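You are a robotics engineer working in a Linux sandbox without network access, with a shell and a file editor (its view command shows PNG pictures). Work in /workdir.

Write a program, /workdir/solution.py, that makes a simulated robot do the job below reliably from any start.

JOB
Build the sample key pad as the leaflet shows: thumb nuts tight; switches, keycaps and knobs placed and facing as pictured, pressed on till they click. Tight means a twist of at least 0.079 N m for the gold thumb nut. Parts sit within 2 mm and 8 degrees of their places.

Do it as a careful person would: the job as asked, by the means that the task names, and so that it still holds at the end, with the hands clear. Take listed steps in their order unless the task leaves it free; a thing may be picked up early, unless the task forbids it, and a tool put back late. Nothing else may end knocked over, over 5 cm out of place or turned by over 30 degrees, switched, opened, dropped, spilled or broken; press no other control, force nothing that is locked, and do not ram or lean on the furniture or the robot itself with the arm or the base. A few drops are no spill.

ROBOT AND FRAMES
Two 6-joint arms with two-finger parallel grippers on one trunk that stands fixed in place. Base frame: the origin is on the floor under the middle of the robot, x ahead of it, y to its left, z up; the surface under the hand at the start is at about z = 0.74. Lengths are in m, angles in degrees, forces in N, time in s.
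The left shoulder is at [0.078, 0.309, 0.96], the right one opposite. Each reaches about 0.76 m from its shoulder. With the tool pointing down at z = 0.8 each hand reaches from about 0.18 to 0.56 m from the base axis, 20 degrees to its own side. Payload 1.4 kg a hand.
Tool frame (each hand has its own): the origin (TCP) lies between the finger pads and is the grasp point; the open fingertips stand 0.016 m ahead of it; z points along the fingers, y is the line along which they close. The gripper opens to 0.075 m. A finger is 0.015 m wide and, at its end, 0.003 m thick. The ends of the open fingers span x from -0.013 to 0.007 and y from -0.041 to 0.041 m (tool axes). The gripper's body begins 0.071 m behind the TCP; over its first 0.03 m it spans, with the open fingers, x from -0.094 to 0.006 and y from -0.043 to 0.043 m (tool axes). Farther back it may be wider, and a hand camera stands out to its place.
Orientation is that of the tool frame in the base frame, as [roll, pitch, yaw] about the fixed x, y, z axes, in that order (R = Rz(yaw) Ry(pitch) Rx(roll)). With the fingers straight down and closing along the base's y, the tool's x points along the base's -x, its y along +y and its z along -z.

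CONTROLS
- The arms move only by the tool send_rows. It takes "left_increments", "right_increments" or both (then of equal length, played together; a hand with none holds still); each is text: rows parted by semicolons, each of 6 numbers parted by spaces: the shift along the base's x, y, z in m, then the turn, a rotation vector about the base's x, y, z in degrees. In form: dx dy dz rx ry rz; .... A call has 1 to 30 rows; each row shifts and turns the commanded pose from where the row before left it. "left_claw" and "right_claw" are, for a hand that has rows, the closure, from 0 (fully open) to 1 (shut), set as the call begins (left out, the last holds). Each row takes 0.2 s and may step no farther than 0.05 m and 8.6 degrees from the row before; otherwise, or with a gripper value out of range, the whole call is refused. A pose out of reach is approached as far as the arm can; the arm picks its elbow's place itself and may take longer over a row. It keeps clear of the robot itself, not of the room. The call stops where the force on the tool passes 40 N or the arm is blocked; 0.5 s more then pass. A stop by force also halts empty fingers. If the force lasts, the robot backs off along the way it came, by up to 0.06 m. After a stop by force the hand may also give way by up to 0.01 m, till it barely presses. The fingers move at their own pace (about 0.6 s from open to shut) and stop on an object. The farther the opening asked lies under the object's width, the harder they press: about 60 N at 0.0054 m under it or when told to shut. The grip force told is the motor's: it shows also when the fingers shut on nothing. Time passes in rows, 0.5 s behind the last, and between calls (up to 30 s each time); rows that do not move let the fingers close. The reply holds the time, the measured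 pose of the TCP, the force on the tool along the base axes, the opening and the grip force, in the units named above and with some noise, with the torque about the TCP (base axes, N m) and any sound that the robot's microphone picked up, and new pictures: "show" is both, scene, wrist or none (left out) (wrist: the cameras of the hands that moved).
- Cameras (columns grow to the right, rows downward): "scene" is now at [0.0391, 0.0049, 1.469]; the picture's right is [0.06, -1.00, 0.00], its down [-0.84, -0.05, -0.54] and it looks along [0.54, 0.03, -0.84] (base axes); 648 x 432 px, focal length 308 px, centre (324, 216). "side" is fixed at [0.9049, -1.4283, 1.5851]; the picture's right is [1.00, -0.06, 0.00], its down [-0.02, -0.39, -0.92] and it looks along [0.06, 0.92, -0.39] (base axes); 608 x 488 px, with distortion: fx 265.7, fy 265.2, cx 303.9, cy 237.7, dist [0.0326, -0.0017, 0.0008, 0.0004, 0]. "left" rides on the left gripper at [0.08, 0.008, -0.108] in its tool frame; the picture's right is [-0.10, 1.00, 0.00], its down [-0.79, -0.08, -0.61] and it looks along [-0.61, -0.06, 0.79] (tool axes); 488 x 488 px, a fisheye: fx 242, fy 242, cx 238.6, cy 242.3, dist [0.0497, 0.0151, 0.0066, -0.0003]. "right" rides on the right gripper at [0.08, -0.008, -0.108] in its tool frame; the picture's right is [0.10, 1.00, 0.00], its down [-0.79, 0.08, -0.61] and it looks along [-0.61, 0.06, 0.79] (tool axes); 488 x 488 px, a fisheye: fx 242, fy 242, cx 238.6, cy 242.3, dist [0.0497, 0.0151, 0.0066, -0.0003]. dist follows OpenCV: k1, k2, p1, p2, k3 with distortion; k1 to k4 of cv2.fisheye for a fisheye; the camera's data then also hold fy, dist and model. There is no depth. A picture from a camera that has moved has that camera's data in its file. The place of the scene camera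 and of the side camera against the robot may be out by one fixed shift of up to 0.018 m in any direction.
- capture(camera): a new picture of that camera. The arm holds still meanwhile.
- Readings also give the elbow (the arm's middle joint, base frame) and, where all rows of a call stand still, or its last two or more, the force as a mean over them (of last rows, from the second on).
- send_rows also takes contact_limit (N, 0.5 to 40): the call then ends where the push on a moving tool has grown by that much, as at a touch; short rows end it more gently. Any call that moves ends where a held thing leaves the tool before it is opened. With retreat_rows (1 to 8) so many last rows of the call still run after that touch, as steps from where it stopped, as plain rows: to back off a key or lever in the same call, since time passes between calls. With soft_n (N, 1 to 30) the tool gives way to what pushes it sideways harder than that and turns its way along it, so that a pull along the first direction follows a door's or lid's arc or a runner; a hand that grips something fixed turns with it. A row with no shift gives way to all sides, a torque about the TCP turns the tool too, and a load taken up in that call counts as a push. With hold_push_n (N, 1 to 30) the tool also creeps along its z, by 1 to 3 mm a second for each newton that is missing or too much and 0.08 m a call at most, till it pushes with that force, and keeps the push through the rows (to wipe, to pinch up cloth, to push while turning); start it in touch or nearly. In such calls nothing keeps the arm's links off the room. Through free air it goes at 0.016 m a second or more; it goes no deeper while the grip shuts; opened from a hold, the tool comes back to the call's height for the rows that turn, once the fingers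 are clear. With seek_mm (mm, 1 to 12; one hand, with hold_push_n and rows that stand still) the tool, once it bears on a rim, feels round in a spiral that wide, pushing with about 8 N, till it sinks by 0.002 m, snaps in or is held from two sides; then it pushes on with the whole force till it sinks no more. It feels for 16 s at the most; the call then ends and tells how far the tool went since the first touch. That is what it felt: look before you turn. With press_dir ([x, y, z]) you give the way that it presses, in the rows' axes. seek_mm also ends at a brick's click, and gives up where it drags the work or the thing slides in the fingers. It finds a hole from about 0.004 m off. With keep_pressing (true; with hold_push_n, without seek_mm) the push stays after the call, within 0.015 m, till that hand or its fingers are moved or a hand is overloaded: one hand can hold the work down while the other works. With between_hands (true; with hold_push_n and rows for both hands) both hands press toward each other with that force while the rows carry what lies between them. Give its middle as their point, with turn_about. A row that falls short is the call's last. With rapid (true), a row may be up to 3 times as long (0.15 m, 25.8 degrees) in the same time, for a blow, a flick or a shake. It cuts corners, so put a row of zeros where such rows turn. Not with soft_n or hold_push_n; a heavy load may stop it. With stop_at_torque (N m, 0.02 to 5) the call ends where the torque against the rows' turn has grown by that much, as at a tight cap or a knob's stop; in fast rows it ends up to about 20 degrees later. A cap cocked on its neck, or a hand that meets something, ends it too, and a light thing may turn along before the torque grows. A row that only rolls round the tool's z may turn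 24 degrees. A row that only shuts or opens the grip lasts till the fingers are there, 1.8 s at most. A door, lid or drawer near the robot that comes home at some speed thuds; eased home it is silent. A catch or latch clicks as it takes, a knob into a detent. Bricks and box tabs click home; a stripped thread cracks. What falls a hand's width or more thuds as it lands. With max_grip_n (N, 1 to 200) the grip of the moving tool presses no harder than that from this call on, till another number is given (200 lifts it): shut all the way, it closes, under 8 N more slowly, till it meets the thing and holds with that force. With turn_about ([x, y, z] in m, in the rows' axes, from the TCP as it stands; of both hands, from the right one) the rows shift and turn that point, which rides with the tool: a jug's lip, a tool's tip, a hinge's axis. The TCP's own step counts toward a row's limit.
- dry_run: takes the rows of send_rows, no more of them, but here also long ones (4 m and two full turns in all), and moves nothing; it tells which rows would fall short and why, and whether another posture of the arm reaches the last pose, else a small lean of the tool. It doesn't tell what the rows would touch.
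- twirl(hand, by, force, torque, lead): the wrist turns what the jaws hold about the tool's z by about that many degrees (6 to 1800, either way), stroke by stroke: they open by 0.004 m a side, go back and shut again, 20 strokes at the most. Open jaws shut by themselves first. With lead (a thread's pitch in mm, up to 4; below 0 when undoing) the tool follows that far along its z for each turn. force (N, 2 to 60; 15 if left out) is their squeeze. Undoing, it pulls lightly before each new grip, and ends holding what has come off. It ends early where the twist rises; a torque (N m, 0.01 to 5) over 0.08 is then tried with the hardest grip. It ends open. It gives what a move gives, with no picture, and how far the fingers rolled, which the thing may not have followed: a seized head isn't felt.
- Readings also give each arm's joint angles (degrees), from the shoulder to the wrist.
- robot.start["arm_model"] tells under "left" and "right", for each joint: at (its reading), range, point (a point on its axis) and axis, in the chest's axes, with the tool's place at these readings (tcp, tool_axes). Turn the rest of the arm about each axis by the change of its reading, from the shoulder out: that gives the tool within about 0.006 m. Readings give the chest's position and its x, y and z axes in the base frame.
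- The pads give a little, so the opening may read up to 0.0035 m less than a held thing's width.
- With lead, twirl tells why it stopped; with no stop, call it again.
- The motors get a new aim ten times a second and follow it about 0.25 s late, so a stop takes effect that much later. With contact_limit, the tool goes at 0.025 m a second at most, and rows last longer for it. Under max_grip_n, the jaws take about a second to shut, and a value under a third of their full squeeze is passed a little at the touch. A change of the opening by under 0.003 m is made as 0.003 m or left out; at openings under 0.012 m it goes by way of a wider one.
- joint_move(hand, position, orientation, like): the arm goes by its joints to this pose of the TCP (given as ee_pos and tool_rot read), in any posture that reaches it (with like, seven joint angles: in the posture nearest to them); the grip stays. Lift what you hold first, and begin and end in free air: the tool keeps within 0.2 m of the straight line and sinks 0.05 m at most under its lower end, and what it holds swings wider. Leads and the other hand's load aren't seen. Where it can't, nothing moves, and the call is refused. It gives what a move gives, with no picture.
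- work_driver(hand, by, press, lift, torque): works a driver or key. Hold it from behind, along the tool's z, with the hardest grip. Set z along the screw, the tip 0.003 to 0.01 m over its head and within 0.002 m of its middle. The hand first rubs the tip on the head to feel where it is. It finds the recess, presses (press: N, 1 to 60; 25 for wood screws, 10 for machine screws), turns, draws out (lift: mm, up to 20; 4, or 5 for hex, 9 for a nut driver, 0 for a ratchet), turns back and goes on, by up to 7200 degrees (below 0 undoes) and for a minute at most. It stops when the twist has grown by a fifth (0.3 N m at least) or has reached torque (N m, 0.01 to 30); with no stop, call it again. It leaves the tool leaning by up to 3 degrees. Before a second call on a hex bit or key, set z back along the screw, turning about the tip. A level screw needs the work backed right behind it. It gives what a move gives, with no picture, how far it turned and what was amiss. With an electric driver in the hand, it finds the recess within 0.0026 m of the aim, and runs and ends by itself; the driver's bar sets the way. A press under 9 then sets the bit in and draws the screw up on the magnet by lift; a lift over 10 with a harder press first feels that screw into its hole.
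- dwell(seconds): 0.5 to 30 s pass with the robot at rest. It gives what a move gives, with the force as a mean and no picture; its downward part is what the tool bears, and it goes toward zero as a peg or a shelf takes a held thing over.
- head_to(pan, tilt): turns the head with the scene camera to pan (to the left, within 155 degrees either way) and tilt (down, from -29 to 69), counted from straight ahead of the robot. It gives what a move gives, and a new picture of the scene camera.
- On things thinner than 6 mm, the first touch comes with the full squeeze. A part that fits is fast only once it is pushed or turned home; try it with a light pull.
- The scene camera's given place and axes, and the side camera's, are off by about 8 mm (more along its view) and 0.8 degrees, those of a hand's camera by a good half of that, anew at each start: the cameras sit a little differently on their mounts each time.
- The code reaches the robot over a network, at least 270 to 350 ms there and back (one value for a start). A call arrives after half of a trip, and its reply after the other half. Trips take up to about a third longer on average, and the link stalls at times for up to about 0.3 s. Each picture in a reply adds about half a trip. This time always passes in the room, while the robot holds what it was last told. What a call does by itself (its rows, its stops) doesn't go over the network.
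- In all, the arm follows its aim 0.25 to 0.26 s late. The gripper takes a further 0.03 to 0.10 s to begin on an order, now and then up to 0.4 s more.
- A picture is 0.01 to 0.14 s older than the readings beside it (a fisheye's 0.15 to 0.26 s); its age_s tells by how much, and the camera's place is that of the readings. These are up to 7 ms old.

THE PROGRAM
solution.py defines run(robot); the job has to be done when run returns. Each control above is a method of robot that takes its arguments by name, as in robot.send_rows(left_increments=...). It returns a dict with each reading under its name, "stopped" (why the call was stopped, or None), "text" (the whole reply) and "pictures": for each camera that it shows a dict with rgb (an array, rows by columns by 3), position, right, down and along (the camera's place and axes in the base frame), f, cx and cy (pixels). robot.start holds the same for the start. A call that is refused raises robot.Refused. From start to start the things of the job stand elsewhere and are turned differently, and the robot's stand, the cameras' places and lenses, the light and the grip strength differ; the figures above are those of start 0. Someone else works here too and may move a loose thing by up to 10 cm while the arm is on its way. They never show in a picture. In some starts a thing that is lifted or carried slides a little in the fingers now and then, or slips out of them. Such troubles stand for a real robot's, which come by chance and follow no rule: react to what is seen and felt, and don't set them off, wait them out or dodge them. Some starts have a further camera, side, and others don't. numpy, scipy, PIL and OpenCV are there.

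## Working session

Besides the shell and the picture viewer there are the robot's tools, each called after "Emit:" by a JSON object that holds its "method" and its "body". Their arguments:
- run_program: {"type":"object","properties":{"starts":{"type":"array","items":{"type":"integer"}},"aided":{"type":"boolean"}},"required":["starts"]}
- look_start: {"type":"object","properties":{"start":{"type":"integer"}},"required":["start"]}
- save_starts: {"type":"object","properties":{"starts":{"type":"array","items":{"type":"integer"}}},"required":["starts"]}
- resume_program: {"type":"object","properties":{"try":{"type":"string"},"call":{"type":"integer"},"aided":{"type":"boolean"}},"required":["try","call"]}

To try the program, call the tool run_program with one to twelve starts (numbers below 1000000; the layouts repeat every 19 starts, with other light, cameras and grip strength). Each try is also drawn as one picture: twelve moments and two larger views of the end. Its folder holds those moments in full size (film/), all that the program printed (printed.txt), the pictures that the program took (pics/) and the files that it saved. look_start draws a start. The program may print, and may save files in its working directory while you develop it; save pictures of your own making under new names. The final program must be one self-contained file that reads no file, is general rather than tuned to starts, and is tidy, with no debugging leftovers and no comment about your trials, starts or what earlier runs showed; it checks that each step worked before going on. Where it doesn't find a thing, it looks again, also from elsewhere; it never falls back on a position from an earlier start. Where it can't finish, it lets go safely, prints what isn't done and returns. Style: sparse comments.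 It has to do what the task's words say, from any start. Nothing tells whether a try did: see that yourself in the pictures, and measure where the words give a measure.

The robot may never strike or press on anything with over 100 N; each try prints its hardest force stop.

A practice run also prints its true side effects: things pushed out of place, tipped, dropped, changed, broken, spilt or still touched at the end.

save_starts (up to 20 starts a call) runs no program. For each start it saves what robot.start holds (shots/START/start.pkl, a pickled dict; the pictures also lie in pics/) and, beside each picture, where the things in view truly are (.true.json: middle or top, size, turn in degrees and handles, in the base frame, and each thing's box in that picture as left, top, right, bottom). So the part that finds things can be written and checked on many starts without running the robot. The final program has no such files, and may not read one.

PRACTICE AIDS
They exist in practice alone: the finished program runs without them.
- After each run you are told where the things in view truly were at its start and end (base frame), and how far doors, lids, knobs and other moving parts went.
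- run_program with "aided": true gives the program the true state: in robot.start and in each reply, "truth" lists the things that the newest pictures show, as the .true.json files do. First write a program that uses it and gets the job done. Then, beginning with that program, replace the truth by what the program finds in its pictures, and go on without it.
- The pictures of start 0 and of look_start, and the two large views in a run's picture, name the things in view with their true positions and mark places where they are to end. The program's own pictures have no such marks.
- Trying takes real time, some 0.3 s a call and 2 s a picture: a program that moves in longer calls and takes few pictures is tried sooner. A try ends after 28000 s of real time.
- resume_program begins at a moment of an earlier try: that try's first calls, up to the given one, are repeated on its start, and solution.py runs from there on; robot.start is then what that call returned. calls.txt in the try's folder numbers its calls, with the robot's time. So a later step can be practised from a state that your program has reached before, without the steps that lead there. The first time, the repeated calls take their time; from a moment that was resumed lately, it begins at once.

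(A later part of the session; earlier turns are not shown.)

```bash
cd /workdir && ls && wc -l src/*.py && cat mk.sh build.sh lib.sh
```

```text
__pycache__
a1.py
a2.py
a3.py
a4.py
a5.py
an1.py
an10.py
an11.py
an12.py
an2.py
an3.py
an4.py
an5.py
an6.py
an7.py
an8.py
an9.py
build.sh
dev.py
ds.py
dv.py
e.py
e1.py
e2.py
e3.py
e4.py
ed.py
exp
exp_head.py
f.sh
fit_base.pkl
fit_board.pkl
fit_plate.pkl
fitdims.py
ft.py
g1.py
geo.py
kin.py
lay.py
lib.py
lib.sh
lib_old.py
mk.sh
mkset.py
mod0.py
o1
o1.txt
o2
o2.txt
padviews.pkl
pics
pk.py
qs.py
runs
set.pkl
shots
sm.py
small.pkl
solution.py
src
src_043
src_046
src_old
st.py
start0
t1.py
t2.py
t3.py
t4.py
t5.py
t6.py
t7.py
t8.py
t9.py
tab.py
tm.py
tw.py
v
vz.py
   91 src/a_geo.py
  180 src/b_shapes.py
  165 src/c_view.py
  293 src/d_arm.py
   62 src/e_world.py
  133 src/f_plan.py
  195 src/f_things.py
  295 src/g_bench.py
  220 src/h_hands.py
  380 src/i_job.py
    9 src/z_run.py
 2023 total
#!/bin/sh
# mk.sh UNTIL [run/ck_NN] [extra.py]: dev build that stops before step UNTIL (0..16; 99 = all)
sh lib.sh
{ cat lib.py dev.py exp/trace.py; echo "UNTIL = $1"; if [ -n "$2" ]; then echo "RESUME = '/workdir/runs/$2.pkl'"; else echo "RESUME = None"; fi; [ -n "$3" ] && cat "$3"; } > solution.py
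python3 -m py_compile solution.py
#!/bin/sh
# build.sh [experiment.py]: with an experiment -> dev build, without -> the final file
sh lib.sh
if [ -n "$1" ]; then cat lib.py dev.py "$1" > solution.py; else cat lib.py src/z_run.py > solution.py; fi
python3 -m py_compile solution.py
cat src/[a-y]_*.py > lib.py
```

```bash
cd /workdir && cat src/a_geo.py src/b_shapes.py src/c_view.py
```

```text
from collections import namedtuple
from functools import lru_cache
from itertools import islice, product

import cv2
import numpy as np
from scipy.spatial.transform import Rotation

MM = 1e-3
UP = np.array([0., 0., 1.])
TABLE = 0.74


def turn(w):
    t = np.sqrt(np.dot(w, w))
    if t < 1e-12:
        return np.eye(3)
    K = np.array([[0, -w[2], w[1]], [w[2], 0, -w[0]], [-w[1], w[0], 0]]) / t
    return np.eye(3) + np.sin(t) * K + (1 - np.cos(t)) * K @ K


def rotvec(R):
    return Rotation.from_matrix(R).as_rotvec()


def rx(deg):
    return turn([np.radians(deg), 0, 0])


def ry(deg):
    return turn([0, np.radians(deg), 0])


def rz(deg):
    return turn([0, 0, np.radians(deg)])


def pose(p=(0, 0, 0), R=np.eye(3)):
    T = np.eye(4)
    T[:3, :3], T[:3, 3] = R, p
    return T


def inv(T):
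    return pose(-T[:3, :3].T @ T[:3, 3], T[:3, :3].T)


def carry(T, X):
    return np.asarray(X) @ T[:3, :3].T + T[:3, 3]


def nudge(T, d):
    """T moved by d = (shift, rotation vector) in its own axes."""
    return T @ pose(d[:3], turn(d[3:]))


def offset(A, B):
    """The d for which nudge(A, d) is B."""
    D = inv(A) @ B
    return np.r_[D[:3, 3], rotvec(D[:3, :3])]


def unit(v):
    v = np.asarray(v, float)
    return v / np.maximum(np.linalg.norm(v, axis=-1, keepdims=True), 1e-12)


def yaw_of(T):
    return np.degrees(np.arctan2(T[1, 0], T[0, 0]))


def tilt_of(T):
    return np.degrees(np.arccos(np.clip(T[2, 2], -1, 1)))


def wrap(degrees):
    return (degrees + 180) % 360 - 180


def lifted(T, dz):
    return pose(dz * UP) @ T


def close(A, B, mm, degrees):
    d = offset(A, B)
    return np.linalg.norm(d[:3]) < mm * MM and np.linalg.norm(d[3:]) < np.radians(degrees)


def apart(a, b):
    """The distance of two points as seen from above."""
    return np.hypot(a[0] - b[0], a[1] - b[1])


# ---------------------------------------------------------------- shapes (drawn in mm)

def square(a, b=None, x=0, y=0):
    b = a if b is None else b
    return np.array([[-a, -b], [a, -b], [a, b], [-a, b]]) / 2 + [x, y]


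def circle(d, x=0, y=0, n=24):
    t = np.arange(n) * 2 * np.pi / n
    return d / 2 * np.c_[np.cos(t), np.sin(t)] + [x, y]


def rounded(a, b, r):
    arc = circle(2 * r, n=12)
    return np.vstack([arc[np.arange(k, k + 4) % 12] + c
                      for k, c in zip((6, 9, 0, 3), square(a - 2 * r, b - 2 * r))])


class Shape:
    """Points along the edges of a thing, and the convex solids that hide what lies behind it."""

    def __init__(self, step=2):
        self.step, self.solids = step * MM, []
        self.points, self.along, self.face1, self.face2 = (np.zeros((0, 3)) for _ in range(4))
        self.smooth = np.zeros(0, bool)

    def edge(self, a, b, face1, face2, smooth=False):
        n = max(1, round(np.linalg.norm(b - a) / self.step))
        self.points = np.vstack([self.points, a + np.outer((np.arange(n) + .5) / n, b - a)])
        self.along = np.vstack([self.along, np.tile(unit(b - a), (n, 1))])
        self.face1 = np.vstack([self.face1, np.tile(face1, (n, 1))])
        self.face2 = np.vstack([self.face2, np.tile(face2, (n, 1))])
        self.smooth = np.r_[self.smooth, np.full(n, smooth)]

    def loft(self, *rings, smooth=False, edges=True, solid=True, soft=()):
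        """A convex body through (height, outline) rings; soft rings show only in silhouette."""
        V = [np.c_[ring, np.full(len(ring), z)] * MM for z, ring in rings]
        n = len(V[0])
        sides = [unit(np.cross(np.roll(a, -1, 0) - a, b - a)) for a, b in zip(V, V[1:])]
        faces = [np.tile(-UP, (n, 1))] + sides + [np.tile(UP, (n, 1))]
        for k, v in enumerate(V if edges else []):
            for i in range(n):
                self.edge(v[i], v[(i + 1) % n], faces[k][i], faces[k + 1][i], k in soft)
                if k:
                    self.edge(V[k - 1][i], v[i], sides[k - 1][i - 1], sides[k - 1][i], smooth)
        if solid:
            normals, corners = np.vstack(sides + [UP, -UP]), np.vstack(V)
            self.solids.append((normals, (corners @ normals.T).max(0), corners))
        return self

    def prism(self, z0, z1, outline, **kw):
        return self.loft((z0, outline), (z1, outline), **kw)

    def mark(self, z, outline, face=UP):
        v = np.c_[outline, np.full(len(outline), z)] * MM
        for i in range(len(v)):
            self.edge(v[i - 1], v[i], face, face)
        return self

    def add(self, other, T=np.eye(4)):
        R = T[:3, :3]
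        self.points = np.vstack([self.points, carry(T, other.points)])
        for name in ('along', 'face1', 'face2'):
            setattr(self, name, np.vstack([getattr(self, name), getattr(other, name) @ R.T]))
        self.smooth = np.r_[self.smooth, other.smooth]
        self.solids += moved(other.solids, T)
        return self

    def corners(self):
        return np.vstack([s[2] for s in self.solids])


def moved(solids, T):
    R = T[:3, :3]
    return [(A @ R.T, b + A @ R.T @ T[:3, 3], carry(T, V)) for A, b, V in solids]


def hidden(solids, X, grow=0.):
    """Which points X the solids hide from the origin."""
    out, rays = np.zeros(len(X), bool), unit(X)
    for A, b, V in solids:
        axis = unit(V.mean(0))
        cone = np.arccos((unit(V) @ axis).min()) + .05
        i = np.flatnonzero(~out & (rays @ axis > np.cos(cone)))
        slope = X[i] @ A.T
        t = (b + grow) / np.where(np.abs(slope) < 1e-12, 1e-12, slope)
        out[i] = np.where(slope < 0, t, 0).max(1).clip(0) < np.where(slope >= 0, t, 1).min(1).clip(None, 1)
    return out


def depths(solids, X, grow):
    """How far along each ray X each solid is met, if at all."""
    out = []
    for A, b, _ in solids:
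        slope = X @ A.T + 1e-12
        t = (b + grow) / slope
        enter, leave = np.where(slope < 0, t, 0).max(1), np.where(slope > 0, t, 9).min(1)
        out.append(np.where(enter < leave, enter, np.inf))
    return np.array(out)


STUDS, SHAFTS = (-85, 85), (28, 56)
KEYS = tuple(-58 + 19.05 * k for k in range(4))
DECK, RAILS, STUD_TOP = 12, 16, 30
BOARD_THICK, PLATE_THICK, SHAFT_TOP = 1.6, 5, 19.6
PLATE_TOP = RAILS + BOARD_THICK + PLATE_THICK


def base_shape():
    s = Shape().prism(2, DECK, rounded(189.4, 49.8, 5), smooth=True)
    for x in STUDS:
        s.prism(DECK, RAILS, square(140, 5, 0, np.sign(x) * 14))
        s.prism(DECK, RAILS, circle(9.5, x, n=6))
        s.prism(RAILS, STUD_TOP - .5, circle(4, x, n=12), smooth=True)
    return s.mark(DECK, square(60, 6.2, -50, -21.9))


def board_shape():
    s = Shape().prism(0, BOARD_THICK, square(186, 44), soft=(0,))
    for x in STUDS:
        s.mark(BOARD_THICK, circle(4.7, x, n=8)).mark(BOARD_THICK, circle(9.4, x, n=16))
    for x in KEYS:
        s.mark(BOARD_THICK, circle(3.5, x, n=8)).mark(BOARD_THICK, circle(8.2, x, n=16))
    for x in SHAFTS:
        s.prism(BOARD_THICK, 7.6, square(12, x=x))
        s.prism(7.6, SHAFT_TOP - .5, circle(5.9, x, n=12), smooth=True)
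    return s


def plate_shape():
    s = Shape().prism(0, PLATE_THICK, square(188, 46), solid=False)
    holes = sorted([(x, 4.6) for x in STUDS] + [(x, 14.3) for x in KEYS] + [(x, 14.7) for x in SHAFTS])
    for x, size in holes:
        s.mark(PLATE_THICK, square(size, x=x) if size > 5 else circle(size, x, n=8))
    for x in KEYS:
        s.mark(PLATE_THICK, square(14, 7, x, -16.5))
    ends = [-94] + [x + side * size / 2 for x, size in holes for side in (-1, 1)] + [94]
    bars = [square(b - a, 16, (a + b) / 2) for a, b in zip(ends[::2], ends[1::2])]
    bars += [square(188, 15.8, 0, side * 15.1) for side in (-1, 1)]
    bars += [square(6, 6, x, side * 5.3) for x in STUDS for side in (-1, 1)]
    for bar in bars:
        s.prism(0, PLATE_THICK, bar, edges=False)
    return s


def switch_shape():
    s = Shape(1).prism(0, 4, square(13.7))
    s.loft((4, square(15.4)), (8.7, square(15.4)), (10.8, square(13.6)), soft=(1,))
    return s.prism(10.8, 14.7, square(4, 1.3)).prism(10.8, 14.7, square(1.3, 4))


def cap_shape():
    return Shape(1).loft((0, square(17.9)), (7, square(17.9)), (10.3, square(14.5)), soft=(1,))


def nut_shape():
    return Shape(1).prism(0, 13.6, circle(13.5, n=32), smooth=True)


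def knob_shape():
    return Shape(1).loft((0, circle(18, n=40)), (15.2, circle(17.9, n=40)), (16, circle(16.2, n=40)),
                         smooth=True, soft=(1,))


def hand_shape(width, edges=False):
    """The fingers at this opening, and the gripper's body, in the tool frame."""
    s = Shape(1)
    for side in (-1, 1):
        def ring(z, far, near, thick):
            return z, square(near - far, thick, (near + far) / 2, side * (width / MM + thick) / 2)
        knee, root = ring(-10.8, -25.6, 6.5, 7.6), ring(-30, -32.7, 7.1, 14.8)
        s.loft(knee, ring(16, -5.3, 6.5, 2.7), edges=edges, smooth=True, soft=(0, 1))
        s.loft(root, knee, edges=False).loft(ring(-66, -80, 10, 34), root, edges=False)
    return s.prism(-200, -55, square(108, 150, -42), edges=False)


SHAPES = dict(base=base_shape(), board=board_shape(), plate=plate_shape(), switch=switch_shape(),
              cap=cap_shape(), nut=nut_shape(), knob=knob_shape())


# ---------------------------------------------------------------- pictures

GAMMA = 1.5


def spread(shift, tilt, yaw=None, height=None):
    """Standard deviations of a pose: mm, and degrees."""
    return np.r_[np.array([shift, shift, shift if height is None else height]) * MM,
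                 np.radians([tilt, tilt, tilt if yaw is None else yaw])]


class Fit:
    def __init__(self, T, info=np.zeros((6, 6)), quality=0., count=0):
        self.T, self.info, self.quality, self.count = T, info, quality, count


@lru_cache(2)
def softened(view):
    return cv2.GaussianBlur((view.rgb * np.float32(view.gain / 130)) ** GAMMA, (0, 0), .6)


@lru_cache(2)
def slopes(view, blur):
    g = cv2.GaussianBlur(view.rgb * np.float32(view.gain), (0, 0), blur) * (blur / 8)
    return cv2.Sobel(g, cv2.CV_32F, 1, 0), cv2.Sobel(g, cv2.CV_32F, 0, 1)


@lru_cache(2)
def smoothed(view):
    return cv2.GaussianBlur(np.float32(view.rgb), (0, 0), .6) + 4


def haze(rgb):
    """The variance of the blur (square pixels), by how much more blur flattens the strongest edges."""
    fine, coarse = (np.hypot(*np.gradient(cv2.GaussianBlur(rgb.mean(2, np.float32), (0, 0), blur)))[100:420, 100:390]
                    for blur in (.85, 2.1))
    strong = coarse > np.percentile(coarse, 98.5)
    gain = max(np.percentile(fine[strong] / coarse[strong], 80), 1.2) ** 2
    return (2.1 ** 2 - .85 ** 2 * gain) / (gain - 1)


class View:
    """A picture of a hand camera. Poses here are in the camera's frame."""

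    def __init__(self, picture):
        rgb = np.ascontiguousarray(picture['rgb'])
        sharpen = np.clip(1.3 * (haze(rgb) - .5), 0, 1.3)
        self.rgb = cv2.addWeighted(rgb, 1 + sharpen, cv2.GaussianBlur(rgb, (0, 0), 1), -sharpen, 0)
        self.f = np.array([picture['f'], picture.get('fy', picture['f'])])
        self.centre = np.array([picture['cx'], picture['cy']])
        self.dist = np.asarray(picture.get('dist', np.zeros(4)))
        axes = np.array([picture[k] for k in ('right', 'down', 'along')]).T
        self.told = pose(picture['position'], Rotation.from_matrix(axes).as_matrix())
        self.size = np.array(self.rgb.shape[1::-1])
        self.gain = 130 / max(np.median(self.rgb[20:200, 120:370, 1]), 30)

    @property
    def eye(self):
        return self.arm.camera(self.q)

    def stretch(self, t):
        k, t2 = self.dist, t * t
        return t * (1 + t2 * (k[0] + t2 * (k[1] + t2 * (k[2] + t2 * k[3]))))

    def project(self, X):
        r = np.maximum(np.hypot(X[..., 0], X[..., 1]), 1e-12)
        return self.centre + self.f * X[..., :2] * (self.stretch(np.arctan2(r, X[..., 2])) / r)[..., None]

    def rays(self, uv):
        p = (np.asarray(uv, float) - self.centre) / self.f
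        angles = np.linspace(0, 1.4, 500)
        t = np.interp(np.linalg.norm(p, axis=-1), self.stretch(angles), angles)[..., None]
        return np.concatenate([unit(p) * np.sin(t), np.cos(t)], -1)

    def inside(self, uv, margin=4):
        return ((uv > margin) & (uv < self.size - 1 - margin)).all(-1) & \
            (np.linalg.norm((uv - self.centre) / self.f, axis=-1) < 1.12)

    def sample(self, image, uv, how=cv2.INTER_LINEAR):
        uv = uv.astype(np.float32)
        return cv2.remap(image, uv[..., 0], uv[..., 1], how, borderMode=cv2.BORDER_REPLICATE)

    def visible(self, shape, T, blockers):
        eye = unit(inv(T)[:3, 3] - shape.points)
        a, b = (eye * shape.face1).sum(1), (eye * shape.face2).sum(1)
        i = np.flatnonzero(np.where(shape.smooth, a * b < 0, np.maximum(a, b) > .08))
        i = i[self.inside(self.project(carry(T, shape.points[i])))]
        i = i[~hidden(blockers, carry(T, shape.points[i]), .7 * MM)]
        return i[~hidden(moved(shape.solids, T), carry(T, shape.points[i]), -.1 * MM)]

    def outline(self, shape, T, i):
        """Pixels, edge normals and the pixels' derivatives by the pose."""
        P = shape.points[i]
        moves = [shape.along[i]] + [np.broadcast_to(e, P.shape) for e in np.eye(3)] + \
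            [np.cross(e, P) for e in np.eye(3)]
        uv = self.project(carry(T, P))
        d = (self.project(carry(T, P + 1e-5 * np.array(moves))) - uv) / 1e-5
        return uv, unit(d[0])[:, ::-1] * [-1, 1], d[1:].transpose(1, 2, 0)

    def nearest_edges(self, uv, normal, reach):
        steps = np.arange(-reach - 1, reach + 1.01, .5)
        line = uv[:, None] + steps[:, None] * normal[:, None]
        side = (normal[:, ::-1] * [-1, 1])[:, None]
        profile = sum(self.sample(softened(self), line + k * side, cv2.INTER_CUBIC) for k in (-1, 0, 1)) / 3
        slope = np.linalg.norm(profile[:, 2:] - profile[:, :-2], axis=2)
        strength = slope[:, 1:-1] * 130 / GAMMA / (profile[:, 2:-2].max(2).clip(0) + .1) ** (1 - 1 / GAMMA)
        peak = (slope[:, 1:-1] >= slope[:, :-2]) & (slope[:, 1:-1] > slope[:, 2:])
        score = peak * np.minimum(strength, 25) * np.exp(-.5 * (steps[2:-2] / (.6 * reach)) ** 2)
        row, j = np.arange(len(uv)), score.argmax(1)
        a, b, c = (slope[row, j + k] for k in range(3))
        weight = peak[row, j] * np.clip((strength[row, j] - 3) / 10, 0, 1)
        return steps[j + 2] + (.25 * (a - c) / np.minimum(a - 2 * b + c, -1e-9)).clip(-.3, .3), weight

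    def refine(self, shape, T, prior, sigma, blockers, reaches=(3, 2, 1.5, 1.5)):
        stiff = np.diag(1 / sigma ** 2)
        for k, reach in enumerate(reaches):
            if k % 2 == 0:
                i = self.visible(shape, T, blockers)
            if len(i) < 12:
                return Fit(T)
            uv, normal, J = self.outline(shape, T, i)
            J = np.einsum('na,nak->nk', normal, J)
            gap, sure = self.nearest_edges(uv, normal, reach)
            d, off = np.zeros(6), offset(prior, T)
            for _ in range(4):
                w = sure / (1 + ((gap - J @ d) / (.3 * reach)) ** 2) ** 2 / .4 ** 2
                info = (J.T * w) @ J
                d = np.linalg.solve(info + stiff, (J.T * w) @ gap - stiff @ off)
            T = nudge(T, d)
        hits = sure * np.exp(-.5 * ((gap - J @ d) / .5) ** 2)
        return Fit(T, info, float(hits.mean()), len(i))

    def guesses(self, shape, T, sigma, blockers, keep):
        """The poses about T whose edges best fall on the picture's."""
        i = self.visible(shape, T, blockers)
        if len(i) < 12:
            return []
        rng = np.random.default_rng(0)
        uv, normal, J = self.outline(shape, T, rng.permutation(i)[:120])
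        normal = normal.astype(np.float32)
        J = (J * sigma).astype(np.float32)
        swing = np.sqrt((J ** 2).sum(1).mean(0))
        best = np.zeros((1, 6))
        for blur, jitter in ((2., np.ones(6) * 1.2), (2., 2.5 / swing), (1., 1.2 / swing), (1., .7 / swing)):
            jitter = np.minimum(jitter, 1.2 if len(best) == 1 else .6)
            count = 1200 if len(best) == 1 else 20
            d = np.vstack([best, np.repeat(best, count, 0) + rng.normal(size=(len(best) * count, 6)) * jitter])
            at = uv + (J.reshape(-1, 6) @ d.T.astype(np.float32)).T.reshape(len(d), -1, 2)
            gx, gy = (self.sample(g, at, cv2.INTER_NEAREST) for g in slopes(self, blur))
            across = gx * normal[:, :1] + gy * normal[:, 1:]
            score = np.sqrt(np.einsum('abc,abc->ab', across, across)).clip(0, 12).mean(1)
            best = d[np.argsort(-score + .03 * (d ** 2).sum(1))[:30]]
        apart = []
        for d in best:
            if all(np.linalg.norm((d - e) * swing) > 1.5 for e in apart):
                apart.append(d)
        return [nudge(T, d * sigma) for d in apart[:keep]]

    def locate(self, shape, T, sigma, blockers, keep=3):
        """The best fit of the shape near T, which is known to within sigma."""
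        starts = [T] + self.guesses(shape, T, sigma, blockers, keep)
        fits = [self.refine(shape, S, T, sigma, blockers) for S in starts]
        return max(fits, key=lambda f: f.quality - .004 * ((offset(T, f.T) / sigma) ** 2).sum())
```

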